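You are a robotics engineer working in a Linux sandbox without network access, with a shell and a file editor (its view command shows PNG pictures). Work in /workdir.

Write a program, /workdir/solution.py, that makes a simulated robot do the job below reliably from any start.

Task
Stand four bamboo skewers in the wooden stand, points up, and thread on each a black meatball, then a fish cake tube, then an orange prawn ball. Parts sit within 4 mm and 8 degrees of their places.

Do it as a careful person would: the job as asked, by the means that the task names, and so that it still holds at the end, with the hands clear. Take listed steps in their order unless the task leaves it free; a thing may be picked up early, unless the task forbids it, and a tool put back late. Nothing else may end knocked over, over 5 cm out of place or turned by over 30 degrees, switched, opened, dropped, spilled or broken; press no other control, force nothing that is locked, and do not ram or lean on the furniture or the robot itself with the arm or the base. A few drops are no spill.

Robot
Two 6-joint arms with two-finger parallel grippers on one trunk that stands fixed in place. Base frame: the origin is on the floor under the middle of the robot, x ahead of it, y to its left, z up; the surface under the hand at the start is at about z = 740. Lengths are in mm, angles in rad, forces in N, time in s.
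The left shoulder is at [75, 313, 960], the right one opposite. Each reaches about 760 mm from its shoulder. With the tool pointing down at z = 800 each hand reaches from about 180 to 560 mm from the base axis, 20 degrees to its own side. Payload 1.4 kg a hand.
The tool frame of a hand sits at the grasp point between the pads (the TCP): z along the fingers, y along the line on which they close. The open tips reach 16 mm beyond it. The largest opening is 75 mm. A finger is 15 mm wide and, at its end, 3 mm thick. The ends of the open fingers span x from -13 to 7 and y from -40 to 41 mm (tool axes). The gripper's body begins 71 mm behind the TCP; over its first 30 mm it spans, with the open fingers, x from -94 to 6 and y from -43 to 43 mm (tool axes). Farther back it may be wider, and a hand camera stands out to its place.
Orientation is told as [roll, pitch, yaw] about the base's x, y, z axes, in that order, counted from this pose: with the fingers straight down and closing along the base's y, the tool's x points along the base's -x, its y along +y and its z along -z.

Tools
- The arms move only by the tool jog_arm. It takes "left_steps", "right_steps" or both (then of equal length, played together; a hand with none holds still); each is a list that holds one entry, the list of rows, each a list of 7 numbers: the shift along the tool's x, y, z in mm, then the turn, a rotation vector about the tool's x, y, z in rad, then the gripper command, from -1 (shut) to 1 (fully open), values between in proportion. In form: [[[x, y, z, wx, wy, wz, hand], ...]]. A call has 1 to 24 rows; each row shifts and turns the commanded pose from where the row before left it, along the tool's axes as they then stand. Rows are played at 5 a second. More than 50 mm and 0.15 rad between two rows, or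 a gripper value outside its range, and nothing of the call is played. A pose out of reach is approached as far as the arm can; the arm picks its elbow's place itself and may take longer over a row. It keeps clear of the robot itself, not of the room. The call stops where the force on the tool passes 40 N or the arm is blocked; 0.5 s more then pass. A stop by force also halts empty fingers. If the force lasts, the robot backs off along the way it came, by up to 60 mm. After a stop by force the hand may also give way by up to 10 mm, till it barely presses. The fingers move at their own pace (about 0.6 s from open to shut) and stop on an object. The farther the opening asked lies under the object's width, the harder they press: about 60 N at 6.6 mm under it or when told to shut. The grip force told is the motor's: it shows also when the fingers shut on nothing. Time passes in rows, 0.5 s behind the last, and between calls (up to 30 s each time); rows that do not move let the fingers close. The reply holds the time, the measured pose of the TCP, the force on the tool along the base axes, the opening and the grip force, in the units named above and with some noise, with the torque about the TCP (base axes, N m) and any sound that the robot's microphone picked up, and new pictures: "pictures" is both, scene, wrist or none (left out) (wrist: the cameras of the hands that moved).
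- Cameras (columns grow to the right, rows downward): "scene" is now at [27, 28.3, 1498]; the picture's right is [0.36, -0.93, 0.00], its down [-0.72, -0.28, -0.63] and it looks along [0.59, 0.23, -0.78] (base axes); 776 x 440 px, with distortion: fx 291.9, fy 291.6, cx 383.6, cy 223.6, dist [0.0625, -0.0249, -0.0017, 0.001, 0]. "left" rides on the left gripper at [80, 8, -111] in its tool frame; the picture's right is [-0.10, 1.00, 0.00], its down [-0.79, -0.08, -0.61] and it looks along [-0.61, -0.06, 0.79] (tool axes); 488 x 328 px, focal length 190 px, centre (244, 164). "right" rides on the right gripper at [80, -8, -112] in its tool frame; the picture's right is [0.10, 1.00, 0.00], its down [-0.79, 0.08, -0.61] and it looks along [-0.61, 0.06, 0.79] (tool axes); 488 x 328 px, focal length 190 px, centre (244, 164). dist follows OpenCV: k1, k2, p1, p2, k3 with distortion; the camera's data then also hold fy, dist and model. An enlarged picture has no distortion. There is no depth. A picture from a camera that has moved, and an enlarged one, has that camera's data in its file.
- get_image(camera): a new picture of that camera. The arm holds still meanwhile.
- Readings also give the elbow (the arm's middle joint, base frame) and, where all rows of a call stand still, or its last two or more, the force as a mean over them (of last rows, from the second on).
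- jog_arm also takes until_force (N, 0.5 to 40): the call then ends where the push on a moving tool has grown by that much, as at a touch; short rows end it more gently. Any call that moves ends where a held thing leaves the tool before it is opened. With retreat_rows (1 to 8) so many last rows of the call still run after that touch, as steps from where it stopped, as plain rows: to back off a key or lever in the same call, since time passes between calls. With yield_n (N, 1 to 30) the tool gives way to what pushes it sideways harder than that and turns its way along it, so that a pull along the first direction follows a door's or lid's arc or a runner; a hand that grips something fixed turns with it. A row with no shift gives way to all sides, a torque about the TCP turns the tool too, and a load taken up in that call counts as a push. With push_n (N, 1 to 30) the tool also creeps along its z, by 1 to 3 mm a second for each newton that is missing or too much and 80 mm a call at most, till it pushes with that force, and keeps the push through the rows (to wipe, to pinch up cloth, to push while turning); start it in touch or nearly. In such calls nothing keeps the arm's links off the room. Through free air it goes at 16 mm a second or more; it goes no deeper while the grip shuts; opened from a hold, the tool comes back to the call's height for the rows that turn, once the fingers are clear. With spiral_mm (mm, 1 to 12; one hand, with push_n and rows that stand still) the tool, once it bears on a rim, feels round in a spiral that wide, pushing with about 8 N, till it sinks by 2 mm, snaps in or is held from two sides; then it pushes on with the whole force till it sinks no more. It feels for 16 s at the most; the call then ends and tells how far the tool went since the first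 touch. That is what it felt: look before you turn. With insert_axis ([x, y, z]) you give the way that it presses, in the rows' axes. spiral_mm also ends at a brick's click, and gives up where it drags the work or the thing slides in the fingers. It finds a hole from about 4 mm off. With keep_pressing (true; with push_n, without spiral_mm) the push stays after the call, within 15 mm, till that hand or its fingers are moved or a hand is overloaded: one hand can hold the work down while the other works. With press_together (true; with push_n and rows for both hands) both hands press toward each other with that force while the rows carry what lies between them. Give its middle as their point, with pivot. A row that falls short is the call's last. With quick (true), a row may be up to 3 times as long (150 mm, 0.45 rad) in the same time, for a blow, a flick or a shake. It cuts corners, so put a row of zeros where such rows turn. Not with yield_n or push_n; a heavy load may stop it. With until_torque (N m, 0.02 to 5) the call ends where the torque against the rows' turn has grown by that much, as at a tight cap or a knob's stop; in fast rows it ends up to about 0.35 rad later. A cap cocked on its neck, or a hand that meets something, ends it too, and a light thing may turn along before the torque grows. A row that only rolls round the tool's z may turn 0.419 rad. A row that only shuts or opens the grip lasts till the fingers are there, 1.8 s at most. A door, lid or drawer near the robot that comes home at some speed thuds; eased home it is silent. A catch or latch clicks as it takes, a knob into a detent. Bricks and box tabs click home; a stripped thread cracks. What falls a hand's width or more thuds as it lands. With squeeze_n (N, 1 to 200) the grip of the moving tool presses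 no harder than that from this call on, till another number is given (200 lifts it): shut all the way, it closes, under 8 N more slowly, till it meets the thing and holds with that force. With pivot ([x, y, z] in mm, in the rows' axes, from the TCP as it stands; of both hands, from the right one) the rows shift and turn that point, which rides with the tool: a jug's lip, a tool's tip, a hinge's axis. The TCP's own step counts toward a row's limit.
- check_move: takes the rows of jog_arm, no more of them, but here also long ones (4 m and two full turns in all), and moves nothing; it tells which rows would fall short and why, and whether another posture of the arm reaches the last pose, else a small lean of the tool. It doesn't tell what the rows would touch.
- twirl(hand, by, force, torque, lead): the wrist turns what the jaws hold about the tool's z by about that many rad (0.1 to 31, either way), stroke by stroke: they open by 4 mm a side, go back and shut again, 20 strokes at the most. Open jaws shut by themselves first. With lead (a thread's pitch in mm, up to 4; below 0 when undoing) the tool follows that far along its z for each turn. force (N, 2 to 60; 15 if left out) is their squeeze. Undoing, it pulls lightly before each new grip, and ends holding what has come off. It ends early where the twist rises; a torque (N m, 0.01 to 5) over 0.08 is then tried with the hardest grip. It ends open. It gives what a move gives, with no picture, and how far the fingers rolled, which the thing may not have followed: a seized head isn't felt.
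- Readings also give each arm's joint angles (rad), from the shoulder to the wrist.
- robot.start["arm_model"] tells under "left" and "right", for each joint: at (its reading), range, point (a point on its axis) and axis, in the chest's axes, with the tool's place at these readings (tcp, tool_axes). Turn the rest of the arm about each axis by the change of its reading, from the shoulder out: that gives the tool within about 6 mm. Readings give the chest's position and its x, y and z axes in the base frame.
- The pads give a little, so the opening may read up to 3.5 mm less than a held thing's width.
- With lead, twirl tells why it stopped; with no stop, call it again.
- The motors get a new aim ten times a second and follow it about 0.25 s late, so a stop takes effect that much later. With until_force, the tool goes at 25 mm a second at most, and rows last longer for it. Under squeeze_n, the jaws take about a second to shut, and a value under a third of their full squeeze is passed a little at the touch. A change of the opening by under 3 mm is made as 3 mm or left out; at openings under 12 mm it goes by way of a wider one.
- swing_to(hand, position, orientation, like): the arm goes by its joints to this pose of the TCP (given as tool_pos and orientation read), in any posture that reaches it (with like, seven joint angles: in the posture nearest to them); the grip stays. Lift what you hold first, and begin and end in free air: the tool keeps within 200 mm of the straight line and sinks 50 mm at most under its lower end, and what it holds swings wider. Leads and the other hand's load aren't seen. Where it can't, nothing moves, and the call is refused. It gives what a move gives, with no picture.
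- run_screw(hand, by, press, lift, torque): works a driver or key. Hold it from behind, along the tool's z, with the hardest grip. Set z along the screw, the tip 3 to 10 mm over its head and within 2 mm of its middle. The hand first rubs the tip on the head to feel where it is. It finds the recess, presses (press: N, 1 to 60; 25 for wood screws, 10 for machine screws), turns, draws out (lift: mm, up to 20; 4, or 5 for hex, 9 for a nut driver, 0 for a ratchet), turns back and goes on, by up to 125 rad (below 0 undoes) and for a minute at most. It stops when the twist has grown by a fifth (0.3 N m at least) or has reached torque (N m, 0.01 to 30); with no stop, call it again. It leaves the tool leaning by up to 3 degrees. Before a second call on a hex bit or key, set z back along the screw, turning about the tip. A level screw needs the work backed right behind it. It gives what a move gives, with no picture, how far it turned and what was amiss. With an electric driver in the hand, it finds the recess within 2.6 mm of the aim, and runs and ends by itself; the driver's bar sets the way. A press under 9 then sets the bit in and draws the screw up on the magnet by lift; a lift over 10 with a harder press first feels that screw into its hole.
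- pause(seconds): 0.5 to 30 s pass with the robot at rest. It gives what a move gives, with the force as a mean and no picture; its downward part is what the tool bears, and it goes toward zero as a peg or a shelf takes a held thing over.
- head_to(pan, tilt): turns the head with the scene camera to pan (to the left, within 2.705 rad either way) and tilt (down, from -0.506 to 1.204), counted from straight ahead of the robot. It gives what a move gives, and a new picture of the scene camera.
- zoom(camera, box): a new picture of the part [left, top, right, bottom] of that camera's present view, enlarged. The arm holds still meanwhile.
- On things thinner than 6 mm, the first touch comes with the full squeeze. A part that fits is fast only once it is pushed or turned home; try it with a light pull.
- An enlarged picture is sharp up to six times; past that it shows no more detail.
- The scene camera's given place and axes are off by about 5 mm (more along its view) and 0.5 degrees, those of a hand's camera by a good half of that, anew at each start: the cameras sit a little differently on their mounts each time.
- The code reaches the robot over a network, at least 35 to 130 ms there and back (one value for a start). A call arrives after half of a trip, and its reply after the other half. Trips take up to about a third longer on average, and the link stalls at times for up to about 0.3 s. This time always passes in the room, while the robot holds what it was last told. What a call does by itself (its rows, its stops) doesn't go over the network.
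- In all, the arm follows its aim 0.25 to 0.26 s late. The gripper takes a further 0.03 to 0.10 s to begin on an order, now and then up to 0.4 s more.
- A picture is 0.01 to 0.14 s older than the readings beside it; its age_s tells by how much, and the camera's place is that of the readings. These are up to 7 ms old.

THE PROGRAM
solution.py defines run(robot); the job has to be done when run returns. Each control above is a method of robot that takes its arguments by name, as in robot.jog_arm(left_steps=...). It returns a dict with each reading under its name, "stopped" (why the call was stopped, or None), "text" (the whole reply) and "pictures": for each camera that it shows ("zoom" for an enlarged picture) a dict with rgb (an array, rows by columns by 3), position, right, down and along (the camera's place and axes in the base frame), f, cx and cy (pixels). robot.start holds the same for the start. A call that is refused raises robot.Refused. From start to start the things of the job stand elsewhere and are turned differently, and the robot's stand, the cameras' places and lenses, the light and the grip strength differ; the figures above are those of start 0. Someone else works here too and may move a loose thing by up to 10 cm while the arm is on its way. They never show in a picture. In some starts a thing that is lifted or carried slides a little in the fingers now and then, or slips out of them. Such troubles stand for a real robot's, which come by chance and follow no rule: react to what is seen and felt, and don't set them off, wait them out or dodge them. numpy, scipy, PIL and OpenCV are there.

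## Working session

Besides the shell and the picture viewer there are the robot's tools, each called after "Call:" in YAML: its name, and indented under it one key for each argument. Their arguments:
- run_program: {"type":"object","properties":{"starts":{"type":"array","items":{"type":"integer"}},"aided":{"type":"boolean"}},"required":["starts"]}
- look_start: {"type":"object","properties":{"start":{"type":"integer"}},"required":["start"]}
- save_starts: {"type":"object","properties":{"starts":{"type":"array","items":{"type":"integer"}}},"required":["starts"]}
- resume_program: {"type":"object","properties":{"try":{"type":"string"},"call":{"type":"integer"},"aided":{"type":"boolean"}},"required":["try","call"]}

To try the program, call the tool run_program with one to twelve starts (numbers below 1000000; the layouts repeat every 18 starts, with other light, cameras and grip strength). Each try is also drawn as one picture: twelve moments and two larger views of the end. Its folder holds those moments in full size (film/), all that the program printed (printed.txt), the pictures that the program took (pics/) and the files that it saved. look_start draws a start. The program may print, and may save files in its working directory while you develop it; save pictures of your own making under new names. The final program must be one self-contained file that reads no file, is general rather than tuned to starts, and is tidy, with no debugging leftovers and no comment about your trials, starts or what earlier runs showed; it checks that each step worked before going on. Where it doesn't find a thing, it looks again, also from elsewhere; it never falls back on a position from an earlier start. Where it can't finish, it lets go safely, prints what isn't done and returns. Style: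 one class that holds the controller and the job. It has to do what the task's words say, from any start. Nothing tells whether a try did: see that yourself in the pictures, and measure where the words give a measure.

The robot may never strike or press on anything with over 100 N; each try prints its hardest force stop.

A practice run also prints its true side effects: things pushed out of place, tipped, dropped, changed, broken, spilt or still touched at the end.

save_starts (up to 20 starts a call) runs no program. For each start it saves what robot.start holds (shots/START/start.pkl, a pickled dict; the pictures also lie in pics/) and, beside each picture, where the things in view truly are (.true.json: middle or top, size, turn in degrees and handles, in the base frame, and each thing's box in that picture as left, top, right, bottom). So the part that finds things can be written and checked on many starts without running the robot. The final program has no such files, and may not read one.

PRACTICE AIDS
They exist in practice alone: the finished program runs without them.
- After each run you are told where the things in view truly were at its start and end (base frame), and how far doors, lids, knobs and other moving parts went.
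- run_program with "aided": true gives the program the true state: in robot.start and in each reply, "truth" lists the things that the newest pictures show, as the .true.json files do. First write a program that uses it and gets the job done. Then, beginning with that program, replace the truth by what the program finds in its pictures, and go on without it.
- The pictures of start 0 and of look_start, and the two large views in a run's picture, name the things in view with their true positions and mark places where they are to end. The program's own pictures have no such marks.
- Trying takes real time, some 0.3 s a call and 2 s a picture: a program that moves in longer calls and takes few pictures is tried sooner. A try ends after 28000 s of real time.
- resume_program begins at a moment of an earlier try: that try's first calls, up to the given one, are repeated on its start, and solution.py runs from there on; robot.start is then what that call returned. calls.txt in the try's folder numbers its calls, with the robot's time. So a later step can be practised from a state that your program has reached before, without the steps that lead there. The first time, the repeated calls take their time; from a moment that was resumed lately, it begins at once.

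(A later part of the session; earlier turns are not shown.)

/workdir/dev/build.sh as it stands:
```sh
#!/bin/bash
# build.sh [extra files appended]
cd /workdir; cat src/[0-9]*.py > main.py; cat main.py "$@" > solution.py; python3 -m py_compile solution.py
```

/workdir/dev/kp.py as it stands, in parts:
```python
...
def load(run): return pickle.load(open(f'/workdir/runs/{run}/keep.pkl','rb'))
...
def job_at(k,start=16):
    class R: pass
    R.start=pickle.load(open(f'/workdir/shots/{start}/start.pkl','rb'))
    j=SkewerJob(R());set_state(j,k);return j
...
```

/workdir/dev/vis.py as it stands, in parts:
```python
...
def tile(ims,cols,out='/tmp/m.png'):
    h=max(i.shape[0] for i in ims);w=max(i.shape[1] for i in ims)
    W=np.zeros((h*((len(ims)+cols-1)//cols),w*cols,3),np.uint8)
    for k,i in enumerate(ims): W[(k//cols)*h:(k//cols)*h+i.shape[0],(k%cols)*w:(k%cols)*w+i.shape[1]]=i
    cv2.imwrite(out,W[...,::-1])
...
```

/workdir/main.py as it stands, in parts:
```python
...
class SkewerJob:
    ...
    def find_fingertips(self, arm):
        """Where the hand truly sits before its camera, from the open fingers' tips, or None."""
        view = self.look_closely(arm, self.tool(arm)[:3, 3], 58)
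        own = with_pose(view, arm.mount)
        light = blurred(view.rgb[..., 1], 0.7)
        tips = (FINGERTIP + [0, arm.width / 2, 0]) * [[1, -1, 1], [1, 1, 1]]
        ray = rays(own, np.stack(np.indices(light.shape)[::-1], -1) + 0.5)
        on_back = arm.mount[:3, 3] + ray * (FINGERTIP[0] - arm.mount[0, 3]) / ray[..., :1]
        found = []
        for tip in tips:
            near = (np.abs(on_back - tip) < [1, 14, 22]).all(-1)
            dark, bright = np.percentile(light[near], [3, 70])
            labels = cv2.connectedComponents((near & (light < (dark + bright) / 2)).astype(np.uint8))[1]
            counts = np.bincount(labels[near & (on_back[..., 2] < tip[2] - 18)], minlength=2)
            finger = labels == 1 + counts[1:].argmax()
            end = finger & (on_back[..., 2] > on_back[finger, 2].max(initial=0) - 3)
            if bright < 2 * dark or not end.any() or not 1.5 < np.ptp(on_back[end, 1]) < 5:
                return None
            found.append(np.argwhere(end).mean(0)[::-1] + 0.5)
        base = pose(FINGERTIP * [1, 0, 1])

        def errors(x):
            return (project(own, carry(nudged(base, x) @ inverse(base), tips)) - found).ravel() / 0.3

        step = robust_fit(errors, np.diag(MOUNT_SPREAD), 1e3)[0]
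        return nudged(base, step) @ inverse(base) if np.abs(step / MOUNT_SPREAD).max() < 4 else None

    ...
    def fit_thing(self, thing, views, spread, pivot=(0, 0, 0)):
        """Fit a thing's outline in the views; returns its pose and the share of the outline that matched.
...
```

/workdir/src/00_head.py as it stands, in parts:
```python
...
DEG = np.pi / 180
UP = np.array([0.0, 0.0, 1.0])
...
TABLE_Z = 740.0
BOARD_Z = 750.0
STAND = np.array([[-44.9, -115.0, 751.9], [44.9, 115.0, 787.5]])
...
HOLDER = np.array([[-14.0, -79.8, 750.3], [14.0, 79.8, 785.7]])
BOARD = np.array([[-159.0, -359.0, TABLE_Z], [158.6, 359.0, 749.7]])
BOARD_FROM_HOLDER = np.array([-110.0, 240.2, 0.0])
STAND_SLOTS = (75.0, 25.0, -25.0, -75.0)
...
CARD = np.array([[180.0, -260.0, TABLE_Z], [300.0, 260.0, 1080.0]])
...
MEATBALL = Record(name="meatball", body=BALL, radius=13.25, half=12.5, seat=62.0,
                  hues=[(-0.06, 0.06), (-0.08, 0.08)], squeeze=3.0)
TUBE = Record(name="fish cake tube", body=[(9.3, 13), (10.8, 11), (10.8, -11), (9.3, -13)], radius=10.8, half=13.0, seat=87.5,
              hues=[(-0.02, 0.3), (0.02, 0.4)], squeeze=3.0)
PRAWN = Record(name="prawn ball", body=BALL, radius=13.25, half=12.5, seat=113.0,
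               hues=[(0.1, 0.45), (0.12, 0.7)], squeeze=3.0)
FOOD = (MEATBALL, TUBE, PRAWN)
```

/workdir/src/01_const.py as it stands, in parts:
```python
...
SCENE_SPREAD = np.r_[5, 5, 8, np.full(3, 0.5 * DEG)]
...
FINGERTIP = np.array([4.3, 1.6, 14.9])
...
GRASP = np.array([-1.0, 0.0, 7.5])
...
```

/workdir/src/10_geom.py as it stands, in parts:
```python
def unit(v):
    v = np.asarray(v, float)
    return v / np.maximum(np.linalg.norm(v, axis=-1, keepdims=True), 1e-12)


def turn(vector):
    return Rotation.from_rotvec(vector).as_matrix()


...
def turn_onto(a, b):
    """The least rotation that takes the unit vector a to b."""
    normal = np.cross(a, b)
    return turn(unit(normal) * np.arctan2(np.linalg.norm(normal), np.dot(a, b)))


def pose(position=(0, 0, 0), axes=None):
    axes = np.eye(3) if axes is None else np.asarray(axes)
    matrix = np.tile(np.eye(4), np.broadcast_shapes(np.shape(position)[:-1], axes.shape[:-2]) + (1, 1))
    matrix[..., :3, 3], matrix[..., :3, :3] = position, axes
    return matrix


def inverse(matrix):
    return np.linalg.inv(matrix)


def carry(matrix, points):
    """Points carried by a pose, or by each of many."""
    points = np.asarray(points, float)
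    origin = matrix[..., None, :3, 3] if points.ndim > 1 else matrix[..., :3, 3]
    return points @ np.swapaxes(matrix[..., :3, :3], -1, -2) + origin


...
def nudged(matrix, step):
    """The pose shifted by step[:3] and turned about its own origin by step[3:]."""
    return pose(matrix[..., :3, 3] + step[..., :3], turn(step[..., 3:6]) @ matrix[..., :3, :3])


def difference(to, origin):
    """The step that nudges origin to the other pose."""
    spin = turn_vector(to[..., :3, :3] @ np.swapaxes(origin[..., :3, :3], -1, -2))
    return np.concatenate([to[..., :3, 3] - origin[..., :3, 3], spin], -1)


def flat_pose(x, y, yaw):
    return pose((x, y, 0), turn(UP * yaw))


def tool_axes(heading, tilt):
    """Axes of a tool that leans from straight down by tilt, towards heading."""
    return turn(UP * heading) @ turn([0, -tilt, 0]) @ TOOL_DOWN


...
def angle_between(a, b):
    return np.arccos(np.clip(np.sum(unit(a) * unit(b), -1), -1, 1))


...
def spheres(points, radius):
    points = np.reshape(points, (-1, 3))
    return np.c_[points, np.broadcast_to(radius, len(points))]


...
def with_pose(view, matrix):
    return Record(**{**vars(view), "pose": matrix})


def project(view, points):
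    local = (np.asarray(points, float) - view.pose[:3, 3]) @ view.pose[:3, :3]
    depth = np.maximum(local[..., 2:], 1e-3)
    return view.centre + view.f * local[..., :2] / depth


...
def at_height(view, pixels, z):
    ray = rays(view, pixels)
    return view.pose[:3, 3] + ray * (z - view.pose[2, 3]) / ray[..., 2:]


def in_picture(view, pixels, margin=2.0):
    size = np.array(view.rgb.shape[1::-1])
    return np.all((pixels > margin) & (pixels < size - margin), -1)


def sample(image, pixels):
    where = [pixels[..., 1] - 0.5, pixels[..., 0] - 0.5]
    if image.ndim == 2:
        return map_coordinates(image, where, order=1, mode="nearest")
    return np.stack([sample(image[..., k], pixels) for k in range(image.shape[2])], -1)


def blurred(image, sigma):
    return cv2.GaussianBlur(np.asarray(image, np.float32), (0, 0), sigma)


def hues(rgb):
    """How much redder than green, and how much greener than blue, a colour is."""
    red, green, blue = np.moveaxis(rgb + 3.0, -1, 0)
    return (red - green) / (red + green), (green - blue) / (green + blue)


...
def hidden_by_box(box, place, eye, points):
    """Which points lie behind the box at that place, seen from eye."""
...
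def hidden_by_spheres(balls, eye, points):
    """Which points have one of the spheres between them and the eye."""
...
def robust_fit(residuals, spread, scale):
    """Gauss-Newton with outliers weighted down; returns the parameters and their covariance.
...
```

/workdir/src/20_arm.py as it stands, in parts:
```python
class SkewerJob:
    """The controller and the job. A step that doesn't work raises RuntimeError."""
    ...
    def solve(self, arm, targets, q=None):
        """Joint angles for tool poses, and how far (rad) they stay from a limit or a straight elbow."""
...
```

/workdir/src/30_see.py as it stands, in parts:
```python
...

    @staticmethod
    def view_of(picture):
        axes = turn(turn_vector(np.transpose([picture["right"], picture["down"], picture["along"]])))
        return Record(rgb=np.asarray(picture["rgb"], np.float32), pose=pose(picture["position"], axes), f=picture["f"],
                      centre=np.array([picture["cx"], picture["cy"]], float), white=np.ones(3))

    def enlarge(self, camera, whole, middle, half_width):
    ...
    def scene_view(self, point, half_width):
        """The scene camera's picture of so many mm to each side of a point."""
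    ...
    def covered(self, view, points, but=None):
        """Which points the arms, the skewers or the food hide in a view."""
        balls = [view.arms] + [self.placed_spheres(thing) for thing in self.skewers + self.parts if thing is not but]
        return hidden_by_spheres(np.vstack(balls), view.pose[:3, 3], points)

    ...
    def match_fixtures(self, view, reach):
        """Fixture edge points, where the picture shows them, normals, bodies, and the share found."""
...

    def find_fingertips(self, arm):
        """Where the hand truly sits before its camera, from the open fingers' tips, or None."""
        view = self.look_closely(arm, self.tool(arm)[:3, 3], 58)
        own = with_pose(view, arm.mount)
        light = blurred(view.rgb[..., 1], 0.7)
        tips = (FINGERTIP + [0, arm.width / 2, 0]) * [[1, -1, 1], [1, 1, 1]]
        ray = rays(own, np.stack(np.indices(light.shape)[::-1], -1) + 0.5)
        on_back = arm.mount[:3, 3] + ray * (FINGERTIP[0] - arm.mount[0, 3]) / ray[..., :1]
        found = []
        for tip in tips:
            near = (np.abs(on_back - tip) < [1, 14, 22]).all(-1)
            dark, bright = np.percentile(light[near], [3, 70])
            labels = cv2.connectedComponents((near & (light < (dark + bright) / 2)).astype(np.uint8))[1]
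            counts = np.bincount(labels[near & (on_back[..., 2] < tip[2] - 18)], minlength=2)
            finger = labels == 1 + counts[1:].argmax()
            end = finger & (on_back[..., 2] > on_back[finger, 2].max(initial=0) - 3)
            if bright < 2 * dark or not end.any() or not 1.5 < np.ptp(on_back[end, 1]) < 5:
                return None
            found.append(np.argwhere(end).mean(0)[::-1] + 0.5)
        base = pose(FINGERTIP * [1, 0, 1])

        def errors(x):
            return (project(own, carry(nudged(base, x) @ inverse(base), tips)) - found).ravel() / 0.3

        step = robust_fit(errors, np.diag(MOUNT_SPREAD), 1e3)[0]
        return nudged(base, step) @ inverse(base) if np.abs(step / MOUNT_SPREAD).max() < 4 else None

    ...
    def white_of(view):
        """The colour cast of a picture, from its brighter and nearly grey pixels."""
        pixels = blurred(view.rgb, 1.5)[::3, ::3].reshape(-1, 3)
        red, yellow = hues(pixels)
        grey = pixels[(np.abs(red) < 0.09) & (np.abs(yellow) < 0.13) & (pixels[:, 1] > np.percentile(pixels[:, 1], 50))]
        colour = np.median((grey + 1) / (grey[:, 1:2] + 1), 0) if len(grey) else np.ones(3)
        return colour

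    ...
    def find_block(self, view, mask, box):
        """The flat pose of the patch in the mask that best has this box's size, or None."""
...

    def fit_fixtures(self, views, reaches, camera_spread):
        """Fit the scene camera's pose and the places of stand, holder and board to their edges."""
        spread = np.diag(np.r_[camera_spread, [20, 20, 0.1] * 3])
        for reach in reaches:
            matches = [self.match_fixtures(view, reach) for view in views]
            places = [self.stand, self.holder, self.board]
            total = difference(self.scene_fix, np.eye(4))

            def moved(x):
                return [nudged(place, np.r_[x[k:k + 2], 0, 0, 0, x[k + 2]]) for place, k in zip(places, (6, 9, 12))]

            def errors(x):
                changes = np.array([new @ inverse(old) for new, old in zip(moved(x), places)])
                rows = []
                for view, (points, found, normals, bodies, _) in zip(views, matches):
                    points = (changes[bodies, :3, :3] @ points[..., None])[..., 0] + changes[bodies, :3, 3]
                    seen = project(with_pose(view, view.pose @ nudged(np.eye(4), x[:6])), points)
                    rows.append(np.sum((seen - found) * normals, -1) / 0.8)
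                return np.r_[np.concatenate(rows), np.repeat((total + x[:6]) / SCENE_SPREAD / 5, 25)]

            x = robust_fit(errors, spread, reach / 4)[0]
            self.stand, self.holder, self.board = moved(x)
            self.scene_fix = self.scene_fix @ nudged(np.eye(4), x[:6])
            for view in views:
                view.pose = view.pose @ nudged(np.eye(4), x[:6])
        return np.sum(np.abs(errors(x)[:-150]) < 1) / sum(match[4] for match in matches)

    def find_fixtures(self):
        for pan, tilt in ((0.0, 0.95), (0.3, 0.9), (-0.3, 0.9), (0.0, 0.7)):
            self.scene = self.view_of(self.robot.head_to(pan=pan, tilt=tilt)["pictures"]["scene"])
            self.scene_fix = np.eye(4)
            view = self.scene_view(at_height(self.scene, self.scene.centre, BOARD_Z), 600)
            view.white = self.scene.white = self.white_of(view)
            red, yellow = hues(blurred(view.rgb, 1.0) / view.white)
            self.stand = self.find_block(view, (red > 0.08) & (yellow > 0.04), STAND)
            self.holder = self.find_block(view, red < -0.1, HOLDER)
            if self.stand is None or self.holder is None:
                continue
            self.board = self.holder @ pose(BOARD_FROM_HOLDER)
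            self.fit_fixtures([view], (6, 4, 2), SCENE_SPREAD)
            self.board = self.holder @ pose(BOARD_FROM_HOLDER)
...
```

View /tmp/m.png

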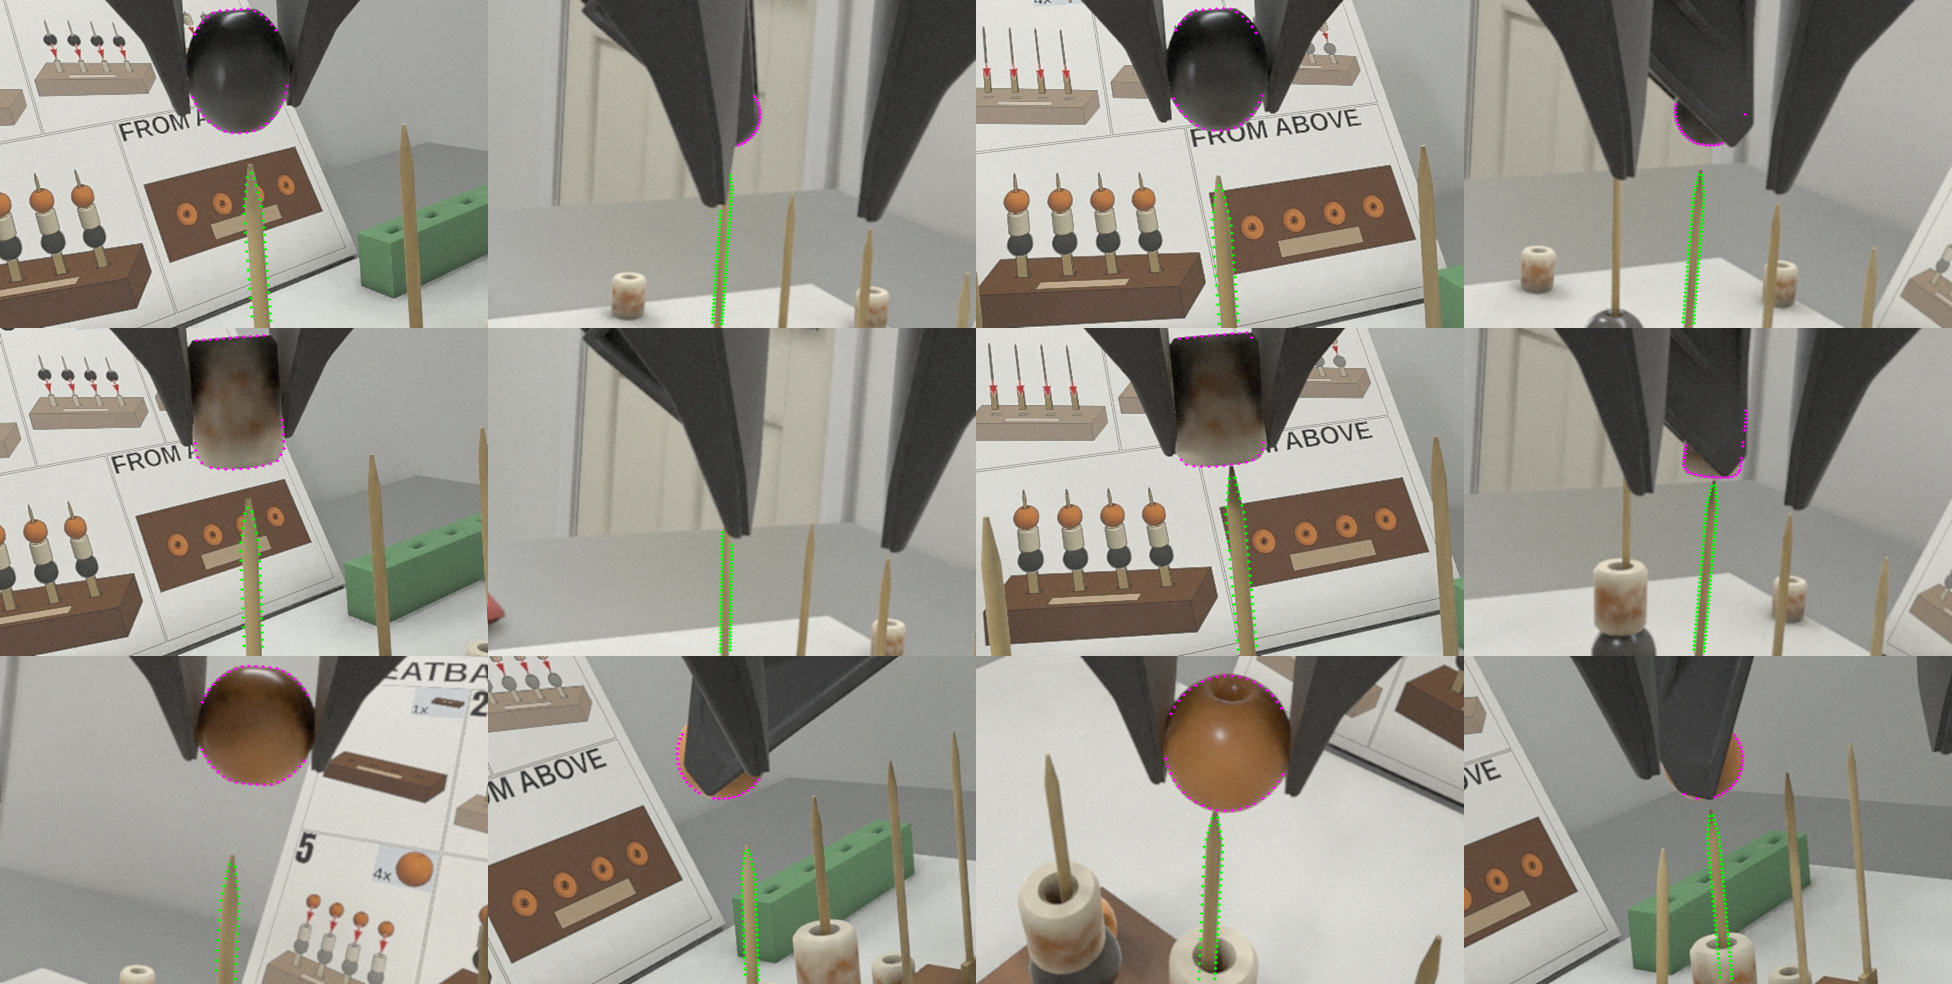

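```bash
cd /workdir && ls runs/008_start16/pics | head -120 | tr '\n' ' '; head -60 runs/008_start16/calls.txt | cut -c1-150
```

```text
000_left.json 000_left.png 000_right.json 000_right.png 000_scene.json 000_scene.png 004_scene.json 004_scene.png 005_zoom.json 005_zoom.png 006_zoom.json 006_zoom.png 007_zoom.json 007_zoom.png 008_zoom.json 008_zoom.png 009_zoom.json 009_zoom.png 010_zoom.json 010_zoom.png 011_zoom.json 011_zoom.png 012_zoom.json 012_zoom.png 013_zoom.json 013_zoom.png 014_zoom.json 014_zoom.png 015_zoom.json 015_zoom.png 016_zoom.json 016_zoom.png 017_zoom.json 017_zoom.png 018_zoom.json 018_zoom.png 019_zoom.json 019_zoom.png 020_zoom.json 020_zoom.png 023_left.json 023_left.png 024_zoom.json 024_zoom.png 026_left.json 026_left.png 027_zoom.json 027_zoom.png 030_left.json 030_left.png 031_zoom.json 031_zoom.png 033_left.json 033_left.png 034_zoom.json 034_zoom.png 037_left.json 037_left.png 038_zoom.json 038_zoom.png 040_left.json 040_left.png 041_zoom.json 041_zoom.png 044_left.json 044_left.png 047_right.json 047_right.png 048_zoom.json 048_zoom.png 050_right.json 050_right.png 051_zoom.json 051_zoom.png 054_right.json 054_right.png 055_zoom.json 055_zoom.png 057_right.json 057_right.png 058_zoom.json 058_zoom.png 061_right.json 061_right.png 062_zoom.json 062_zoom.png 064_right.json 064_right.png 065_zoom.json 065_zoom.png 068_right.json 068_right.png 072_right.json 072_right.png 073_zoom.json 073_zoom.png 075_right.json 075_right.png 076_zoom.json 076_zoom.png 079_zoom.json 079_zoom.png 084_right.json 084_right.png 085_left.json 085_left.png 086_zoom.json 086_zoom.png 087_zoom.json 087_zoom.png 098_zoom.json 098_zoom.png 101_right.json 101_right.png 103_zoom.json 103_zoom.png 104_zoom.json 104_zoom.png 108_right.json 108_right.png 1 4.8 s jog_arm
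2 7.2 s jog_arm
3 8.4 s head_to
4 8.4 s zoom
5 8.6 s zoom
6 8.7 s zoom
7 8.9 s zoom
8 9.0 s zoom
9 9.1 s zoom
10 9.2 s zoom
11 9.4 s zoom
12 9.5 s zoom
13 9.6 s zoom
14 9.7 s zoom
15 9.7 s zoom
16 9.8 s zoom
17 9.9 s zoom
18 10.0 s zoom
19 10.0 s zoom
20 15.4 s jog_arm
21 16.2 s jog_arm
22 16.6 s zoom
23 19.0 s jog_arm
24 19.8 s jog_arm
25 20.2 s zoom
26 22.4 s jog_arm
27 23.1 s jog_arm
28 23.2 s zoom
29 26.5 s jog_arm
30 27.2 s jog_arm
31 27.3 s zoom
32 29.8 s jog_arm
33 30.5 s jog_arm
34 30.6 s zoom
35 33.4 s jog_arm
36 34.2 s jog_arm
37 34.3 s zoom
38 37.3 s jog_arm
39 38.1 s jog_arm
40 42.7 s jog_arm
41 43.5 s jog_arm
42 44.0 s zoom
43 46.2 s jog_arm
44 47.0 s jog_arm
45 47.4 s zoom
46 49.6 s jog_arm
47 50.4 s jog_arm
48 50.5 s zoom
49 53.7 s jog_arm
50 54.5 s jog_arm
51 54.6 s zoom
52 57.0 s jog_arm
53 57.8 s jog_arm
54 57.9 s zoom
55 60.7 s jog_arm
56 61.5 s jog_arm
57 61.6 s zoom
58 64.6 s jog_arm
59 65.3 s jog_arm
60 66.8 s jog_arm
```

```bash
cd /workdir && cat > /tmp/t15.py <<'EOF'
exec(open('/workdir/dev/kp.py').read())
ims=[]
for ids in ((24,27,31,34,38,41),(48,51,55,58,62,65)):
    P=[cv2.imread(f'runs/008_start16/pics/{i:03d}_zoom.png')[...,::-1] for i in ids]
    ims+=P+[np.max(P,0),np.sort(P,0)[-2]]
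tile(ims,4)
EOF
python3 /tmp/t15.py
```

```text
(no output)
```

View /tmp/m.png

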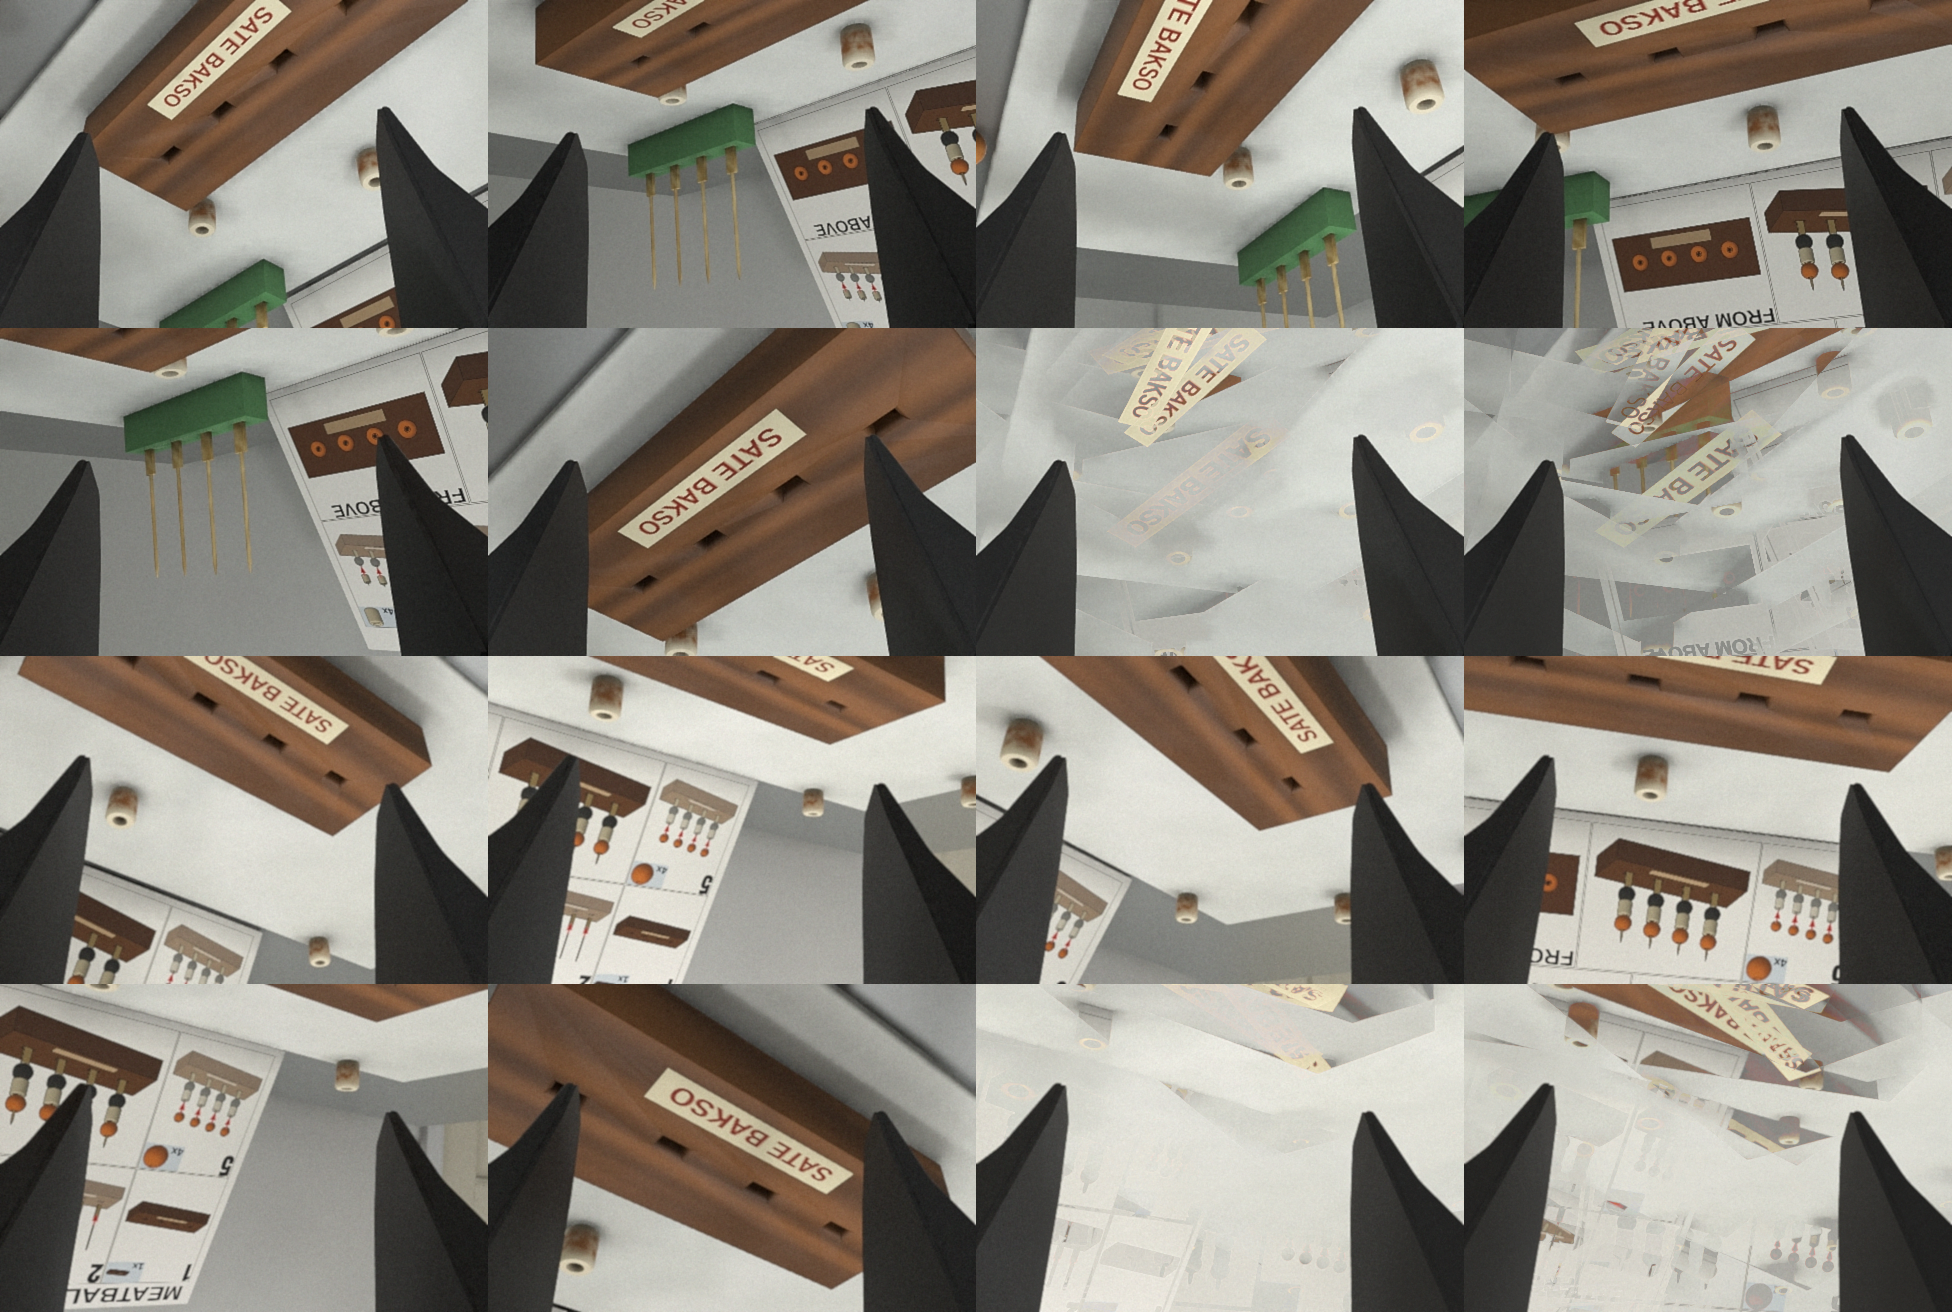

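```bash
cd /workdir && python3 - <<'EOF'
import re
s=open('src/30_see.py').read()
a=s.index('    def find_fingertips(self, arm):'); b=s.index('        tips = (FINGERTIP')
s=s[:a]+'''    @staticmethod
    def find_fingertips(arm, views):
        """Where the hand truly sits before its camera, or None. Only the fingers are dark in all the views."""
        own = with_pose(views[0], arm.mount)
        light = blurred(np.max([view.rgb[..., 1] for view in views], 0), 0.7)
'''+s[b:]
open('src/30_see.py','w').write(s)
EOF
dev/build.sh; cat > /tmp/t15.py <<'EOF'
exec(open('/workdir/dev/kp.py').read())
import json
K=load('008_start16');j=job_at(K[1])
for arm,ids in ((j.left,(24,27,31,34,38,41)),(j.right,(48,51,55,58,62,65))):
    vs=[]
    for i in ids:
        c=json.load(open(f'runs/008_start16/pics/{i:03d}_zoom.json'));c['rgb']=cv2.imread(f'runs/008_start16/pics/{i:03d}_zoom.png')[...,::-1];vs.append(j.view_of(c))
    arm.width=74.9
    print([(v.f,v.centre) for v in vs[:2]])
    for sub in (vs,vs[:3],vs[3:],vs[::2],vs[1::2]):
        f=j.find_fingertips(arm,sub);print(None if f is None else (difference(f,np.eye(4))*[1,1,1,57.3,57.3,57.3], carry(f,GRASP)-GRASP))
EOF
python3 /tmp/t15.py
```

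```text
[(575.1, array([242.5, 185.2])), (575.1, array([242.5, 185.2]))]
(array([-2.5 , -3.05,  0.32, -0.09, -0.  ,  0.14]), array([-2.5 , -3.04,  0.32]))
(array([-2.5 , -3.05,  0.33, -0.09, -0.  ,  0.15]), array([-2.5 , -3.04,  0.33]))
(array([-2.45, -3.05,  0.3 , -0.1 , -0.  ,  0.16]), array([-2.45, -3.04,  0.3 ]))
(array([-2.5 , -3.05,  0.33, -0.09, -0.  ,  0.15]), array([-2.5 , -3.04,  0.33]))
(array([-2.49, -3.04,  0.35, -0.09, -0.  ,  0.16]), array([-2.49, -3.03,  0.35]))
[(575.1, array([248.5, 179.2])), (575.1, array([248.5, 179.2]))]
(array([ 0.59, -1.46, -2.29, -0.23, -0.  ,  0.37]), array([ 0.59, -1.44, -2.3 ]))
(array([ 0.61, -1.46, -2.3 , -0.22, -0.  ,  0.36]), array([ 0.61, -1.44, -2.3 ]))
(array([ 0.59, -1.45, -2.32, -0.22, -0.  ,  0.36]), array([ 0.59, -1.43, -2.32]))
None
(array([ 0.62, -1.48, -2.34, -0.23, -0.  ,  0.37]), array([ 0.62, -1.46, -2.34]))
```

```bash
cd /workdir && sed -i 's/^            if bright < 2 \* dark or not end.any()/            print(dark,bright,end.sum(),np.ptp(on_back[end,1]))\n&/' main.py && python3 /tmp/t15.py | cut -c1-100 | tail -22; dev/build.sh
```

```text
41.481279373168945 186.7598419189453 75 3.893873142482775
45.18200942993164 218.7630584716797 80 3.592973734883401
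(array([-2.5 , -3.05,  0.33, -0.09, -0.  ,  0.15]), array([-2.5 , -3.04,  0.33]))
32.23874473571777 176.37859344482422 79 4.006072618887515
39.93042022705078 188.51495971679688 82 3.592973734883401
(array([-2.49, -3.04,  0.35, -0.09, -0.  ,  0.16]), array([-2.49, -3.03,  0.35]))
[(575.1, array([248.5, 179.2])), (575.1, array([248.5, 179.2]))]
38.61906860351562 216.4846923828125 74 3.5234211235529216
36.8621745300293 224.89623107910157 73 3.9166206007427675
(array([ 0.59, -1.46, -2.29, -0.23, -0.  ,  0.37]), array([ 0.59, -1.44, -2.3 ]))
38.470194511413574 216.3987075805664 74 3.5234211235529216
36.25446571350098 224.17850036621093 73 3.9166206007427675
(array([ 0.61, -1.46, -2.3 , -0.22, -0.  ,  0.36]), array([ 0.61, -1.44, -2.3 ]))
34.47646564483642 209.04769592285157 73 3.5234211235529216
35.37033824920654 220.300634765625 72 3.9166206007427675
(array([ 0.59, -1.45, -2.32, -0.22, -0.  ,  0.36]), array([ 0.59, -1.43, -2.32]))
38.294061431884764 213.3587203979492 74 3.5234211235529216
36.23742660522461 215.56941680908204 13 1.5644973719949746
None
35.876494789123534 211.5838836669922 75 3.649232392129882
35.42804599761963 224.84344329833985 73 3.9166206007427675
(array([ 0.62, -1.48, -2.34, -0.23, -0.  ,  0.37]), array([ 0.62, -1.46, -2.34]))
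```

```bash
cd /workdir && python3 - <<'EOF'
s=open('src/30_see.py').read()
a=s.index('    def fit_fixtures(self')
s=s[:a]+'''    def fit_fixtures(self, views, reaches, camera_spread):
        """Fit the scene camera's pose and the places of stand, holder and board; returns the share that matched."""
        spread = np.diag(np.r_[camera_spread, [20, 20, 0.1] * 3])
        for reach in reaches:
            matches = [self.match_fixtures(view, reach) for view in views]
            places = [self.stand, self.holder, self.board]
            total = difference(self.scene_fix, np.eye(4))

            def moved(x):
                return [nudged(place, np.r_[x[k:k + 2], 0, 0, 0, x[k + 2]]) for place, k in zip(places, (6, 9, 12))]

            def errors(x):
                changes = np.array([new @ inverse(old) for new, old in zip(moved(x), places)])
                rows = []
                for view, (points, found, normals, bodies, _) in zip(views, matches):
                    points = (changes[bodies, :3, :3] @ points[..., None])[..., 0] + changes[bodies, :3, 3]
                    seen = project(with_pose(view, view.pose @ nudged(np.eye(4), x[:6])), points)
                    rows.append(np.sum((seen - found) * normals, -1) / 0.8)
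                return np.r_[np.concatenate(rows), np.repeat((total + x[:6]) / SCENE_SPREAD / 5, 25)]

            x = robust_fit(errors, spread, reach / 4)[0]
            self.stand, self.holder, self.board = moved(x)
            self.scene_fix = self.scene_fix @ nudged(np.eye(4), x[:6])
            for view in views:
                view.pose = view.pose @ nudged(np.eye(4), x[:6])
        bodies = np.concatenate([match[3] for match in matches])
        near = np.abs(errors(x)[:len(bodies)]) < 1
        return near.sum() / sum(match[4] for match in matches) * (near[bodies == 0].sum() > 80)

    def fit_closely(self, wide, camera_spread):
        close = [self.scene_view(carry(place, [0, 0, 790]), 170) for place in (self.stand, self.holder)]
        return self.fit_fixtures([wide, *close], (5, 3, 2, 2), camera_spread) > 0.6

    def find_blocks(self, wide, camera_spread):
        """Find the brown stand and the green holder anew. Returns whether they matched."""
        red, yellow = hues(blurred(wide.rgb, 1.0) / wide.white)
        stand = self.find_block(wide, (red > 0.08) & (yellow > 0.04), STAND)
        holder = self.find_block(wide, red < -0.1, HOLDER)
        if stand is None or holder is None:
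            return False
        self.stand, self.holder = stand, holder
        for reaches in ((8, 6, 4, 2), (8, 4, 2)):
            self.board = self.holder @ pose(BOARD_FROM_HOLDER)
            self.fit_fixtures([wide], reaches, camera_spread)
        return self.fit_closely(wide, camera_spread)

    def find_fixtures(self):
        """Find the stand, the holder and the board; the first time, learn the scene camera's pose from them."""
        if self.stand is not None:
            wide, fixed = self.scene_view(carry(self.board, [-50, 0, BOARD_Z]), 600), np.zeros(6)
            if self.fit_closely(wide, fixed) or self.find_blocks(wide, fixed):
                return
        for pan, tilt in ((0.0, 0.95), (0.3, 0.9), (-0.3, 0.9), (0.0, 0.7)):
            self.scene = self.view_of(self.robot.head_to(pan=pan, tilt=tilt)["pictures"]["scene"])
            self.scene_fix = np.eye(4)
            wide = self.scene_view(at_height(self.scene, self.scene.centre, BOARD_Z), 600)
            wide.white = self.scene.white = self.white_of(wide)
            if self.find_blocks(wide, SCENE_SPREAD):
                return
        raise RuntimeError("the stand and the skewer holder were not found")
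'''
open('src/30_see.py','w').write(s)
EOF
cat > src/45_survey.py <<'EOF'

    def hole_axis(self, part):
        """The axis of a ball's hole that best suits the pictures of it, and how plainly the hole shows."""
        centre, score = part.pose[:3, 3], np.zeros(len(DIRECTIONS))
        for view in part.views:
            facing = DIRECTIONS @ unit(view.pose[:3, 3] - view.middle)
            darkness = self.hole_darkness(view, view.middle, DIRECTIONS * np.sign(facing)[:, None])
            score += np.clip((np.abs(facing) - 0.35) / 0.2, 0, 1) * (darkness - 0.2) - 0.02 * facing ** 2
        best = np.argmax(score - 0.005 * DIRECTIONS[:, 2])
        return DIRECTIONS[best], score[best]

    @staticmethod
    def hole_darkness(view, centre, axes):
        """How much darker it is in the mouth of a hole with each of these axes than to both sides of it."""
        sight = unit(view.pose[:3, 3] - centre)
        light = blurred(view.rgb[..., :2].mean(-1), 0.9 * view.f / np.linalg.norm(view.pose[:3, 3] - centre)) + 8
        across = unit(np.cross(axes, sight))
        inward = np.cross(across, axes)
        around = [sample(light, project(view, centre + 10.5 * axes + 7.5 * side)) for side in (across, inward, -across)]
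        return 1 - sample(light, project(view, centre + 9.5 * axes)) / np.min(around, 0)

    # ------------------------------------------------------------------ what is on the table

    def floor_under(self, points):
        """The height of the table, the board, the holder or the stand under points."""
        height = np.full(np.shape(points)[:-1], TABLE_Z)
        for box, place in ((BOARD, self.board), (HOLDER, self.holder), (STAND, self.stand)):
            over = np.all(np.abs(carry(inverse(place), points)[..., :2]) < box[1, :2], -1)
            height = np.where(over, box[1, 2], height)
        return height

    def from_above(self, view, z):
        """A grid of points over the table at a height, their colours in a view, and which of them it shows."""
        grid = np.stack(np.meshgrid(*(np.arange(*span, MAP_STEP) for span in TABLE_MAP), z, indexing="ij"), -1)[:, :, 0]
        points = carry(self.board, grid.reshape(-1, 3)).reshape(grid.shape)
        pixels = project(view, points)
        return points, sample(blurred(view.rgb / view.white, 0.7), pixels), in_picture(view, pixels, 6)

    def behind_fixtures(self, view, points, margin=0.0):
        grown = np.array([[-margin], [margin]])
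        return np.any([hidden_by_box(box + grown, place, view.pose[:3, 3], points)
                       for box, place in ((STAND, self.stand), (HOLDER, self.holder), (CARD, self.board))], 0)

    def find_clutter(self, view):
        """Take each large coloured patch that is not part of the kit for a heap to keep clear of."""
        points, colours, _ = self.from_above(view, TABLE_Z)
        coloured = (np.abs(hues(colours)).max(0) > 0.2) & ~self.behind_fixtures(view, points, 8)
        patches = cv2.morphologyEx(coloured.astype(np.uint8), cv2.MORPH_CLOSE, np.ones((5, 5)))
        depth = cv2.distanceTransform(patches, cv2.DIST_L2, 5) * MAP_STEP
        labels = cv2.connectedComponents(patches)[1]
        heap = np.isin(labels, labels[depth > 30]) & (depth > 4)
        heap[np.any(np.indices(heap.shape) % 8, 0)] = False
        radius = np.minimum(depth[heap], 100)
        self.clutter = spheres(points[heap] + np.outer(0.5 * radius + 5, UP), radius + 10)

    def blobs(self, view):
        """Places, the likeliest first, where a view shows a patch of a part's size that stands out."""
        found = []
        for floor in (BOARD_Z, STAND[1, 2]):
            points, colours, shown = self.from_above(view, floor + 12)
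            change = np.log(colours + 10) - np.log(cv2.medianBlur(np.clip(colours, 0, 255).astype(np.uint8), 35) + 10.0)
            grey = change.mean(-1, keepdims=True)
            unlike = np.minimum(np.abs(grey[..., 0]) + 4 * np.linalg.norm(change - grey, axis=-1), 0.7)
            score = blurred(unlike, 6 / MAP_STEP) - blurred(unlike, 16 / MAP_STEP)
            peaks = shown & (score > 0.08) & (score == cv2.dilate(score, np.ones((9, 9))))
            under = self.floor_under(points[peaks])
            fits = (np.abs(under - floor) < 12) & ~self.behind_fixtures(view, points[peaks] + 6 * UP)
            middles = at_height(view, project(view, points[peaks]), under[:, None] + 12.5)
            found += zip(score[peaks][fits], middles[fits])
        return [middle for _, middle in sorted(found, key=lambda blob: -blob[0])]

    def examine(self, view, middle):
        """The piece of food that a close view shows near a point, or None."""
        disc = middle + 9 * unit(self.random.normal(size=(300, 3)))
        colours = sample(view.rgb / view.white, project(view, disc))
        dark = np.median(colours) < 0.6 * np.percentile(view.rgb, 60)
        red = np.median(hues(colours)[0])
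        kind = PRAWN if red > 0.16 else MEATBALL if dark and red < 0.05 else TUBE
        axes = [UP] + ([turn(UP * yaw)[:, 0] for yaw in np.arange(6) * np.pi / 6] if kind is TUBE else [])
        best = None
        for axis in axes:
            part = Record(kind=kind, skewer=None, views=[view])
            height = self.floor_under(middle) + (kind.half if axis is UP else kind.radius)
            part.pose = pose(at_height(view, project(view, middle), height), turn_onto(UP, axis))
            part.pose, share = self.fit_thing(part, [view], np.diag([3, 3, 0.3, 0, 0, 0.2 * (axis is not UP)]))
            ends = part.pose[:3, 2] * np.sign(part.pose[:3, 2] @ (view.pose[:3, 3] - middle))
            value = share + (kind is TUBE) * (0.1 * (axis is UP) + self.hole_darkness(view, part.pose[:3, 3] + ends, ends[None])[0])
            if share > 0.55 and (best is None or value > best[0]):
                best = value, part
        if best is None:
            return None
        part = best[1]
        view.middle = part.pose[:3, 3]
        self.orient(part)
        return part

    def orient(self, part):
        """Set a ball's axis by its hole. One that leans only a little stands on its flat end."""
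        if part.kind is not TUBE:
            axis = self.hole_axis(part)[0]
            part.pose = pose(part.pose[:3, 3], turn_onto(UP, UP if angle_between(axis, UP) < 18 * DEG else axis))

    def find_food(self, view, close_view):
        """Add the loose food that a view shows, until every piece is known."""
        for middle in self.blobs(view)[:40]:
            missing = [kind for kind in FOOD if sum(part.kind is kind for part in self.parts) < len(STAND_SLOTS)]
            if not missing:
                return
            if self.covered(view, middle[None])[0] or hidden_by_spheres(self.clutter - [0, 0, 0, 10], view.pose[:3, 3], middle[None])[0]:
                continue
            part = self.examine(close_view(middle, 100), middle)
            if part is not None and any(part.kind is kind for kind in missing):
                self.parts.append(part)
EOF
cat >> src/01_const.py <<'EOF'
MAP_STEP = 2.0
TABLE_MAP = ((-400, 190), (-640, 640))
DIRECTIONS = np.array([[np.sqrt(1 - z * z) * np.cos(2.39996 * k), np.sqrt(1 - z * z) * np.sin(2.39996 * k), z]
                       for k, z in enumerate((np.arange(3000) + 0.5) / 3000)])
EOF
dev/build.sh
cat > dev/fake.py <<'EOF'
exec(open('/workdir/dev/kp.py').read())
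class Fake:
    """serves zooms from stored scene pictures"""
    def __init__(s,start,pics): s.start=pickle.load(open(f'/workdir/shots/{start}/start.pkl','rb')); s.pics=pics; s.n=0
    def head_to(s,**k): return {'pictures':{'scene':s.pics[0]}}
    def zoom(s,camera,box):
        s.n+=1
        w=s.pics[0];k=776/(box[2]-box[0]);H=int(round((box[3]-box[1])*k));f=w['f']*k;cx=(w['cx']-box[0])*k;cy=(w['cy']-box[1])*k
        out=np.zeros((H,776,3),np.uint8);X,Y=np.meshgrid((np.arange(776)+.5-cx)/f,(np.arange(H)+.5-cy)/f)
        for p in sorted(s.pics,key=lambda p:p['f']):
            u=(X*p['f']+p['cx']-.5).astype(np.float32);v=(Y*p['f']+p['cy']-.5).astype(np.float32);im=np.array(p['rgb'])
            ok=(u>=0)&(v>=0)&(u<im.shape[1]-1)&(v<im.shape[0]-1);out[ok]=cv2.remap(im,u,v,cv2.INTER_CUBIC)[ok]
        return {'pictures':{'zoom':{**w,'rgb':out,'f':f,'cx':cx,'cy':cy}}}
def parked(j):
    for a in j.arms:
        T=pose([250,470*a.side,1000],tool_axes(28*a.side*DEG,0));a.q=j.solve(a,T)[0];a.read=T
EOF
cat > /tmp/t16.py <<'EOF'
exec(open('/workdir/dev/fake.py').read())
ims=[]
for s in (0,3,4,6,9,13,16,17):
    pics,_,truth=pickle.load(open(f'/workdir/runs/006_start{s}/data.pkl','rb'))
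    r=Fake(s,pics);j=SkewerJob(r);parked(j);t0=time.time();j.find_fixtures();t1=time.time()
    y0=max(t['centre'][1] for t in truth if 'bamboo' in t['name'])+180;W=j.stand@inverse(flat_pose(477,y0,0))
    v=j.scene_view(carry(j.board,[-50,0,750]),600);j.find_clutter(v);r.n=0;j.find_food(v,j.scene_view)
    out=[]
    for t in truth:
        if not any(k.name in t['name'] for k in FOOD): continue
        c=carry(W,t['centre']);p=min(j.parts,key=lambda p:np.linalg.norm(p.pose[:3,3]-c));d=np.linalg.norm(p.pose[:3,3]-c)
        ax,sc=j.hole_axis(p)
        out.append('%s%s %.1f %d/%d/%d %.2f'%(p.kind.name[0],'' if p.kind.name in t['name'] else '!!',d,t['tilt'],angle_between(p.pose[:3,2],UP)/DEG,angle_between(ax,UP)/DEG,sc))
    print(s,len(j.parts),'zooms',r.n,'clutter',len(j.clutter),'t %.1f %.1f'%(t1-t0,time.time()-t1),' | '.join(sorted(out)))
    im=v.rgb.astype(np.uint8)
    for c in j.clutter: cv2.circle(im,tuple(np.int32(project(v,c[:3]))),int(c[3]*v.f/np.linalg.norm(c[:3]-v.pose[:3,3])),(0,255,255),1)
    for n,b in enumerate(j.blobs(v)[:30]): cv2.putText(im,str(n),tuple(np.int32(project(v,b))),0,0.4,(0,0,255),1)
    ims.append(im)
tile(ims[2:8],2)
EOF
python3 /tmp/t16.py
```

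```text
Traceback (most recent call last):
  File "/tmp/t16.py", line 7, in <module>
    v=j.scene_view(carry(j.board,[-50,0,750]),600);j.find_clutter(v);r.n=0;j.find_food(v,j.scene_view)
                                                   ~~~~~~~~~~~~~~^^^
  File "/workdir/main.py", line 1066, in find_clutter
    coloured = (np.abs(hues(colours)).max(0) > 0.2) & ~self.behind_fixtures(view, points, 8)
                                                       ~~~~~~~~~~~~~~~~~~~~^^^^^^^^^^^^^^^^^
  File "/workdir/main.py", line 1060, in behind_fixtures
    return np.any([hidden_by_box(box + grown, place, view.pose[:3, 3], points)
                   ~~~~~~~~~~~~~^^^^^^^^^^^^^^^^^^^^^^^^^^^^^^^^^^^^^^^^^^^^^^
  File "/workdir/main.py", line 287, in hidden_by_box
    crossings = (box[:, None] - origin) / ray
                ~~~~~~~~~~~~~~~~~~~~~~~~^~~~~
ValueError: operands could not be broadcast together with shapes (2,1,3) (295,640,3) 
```

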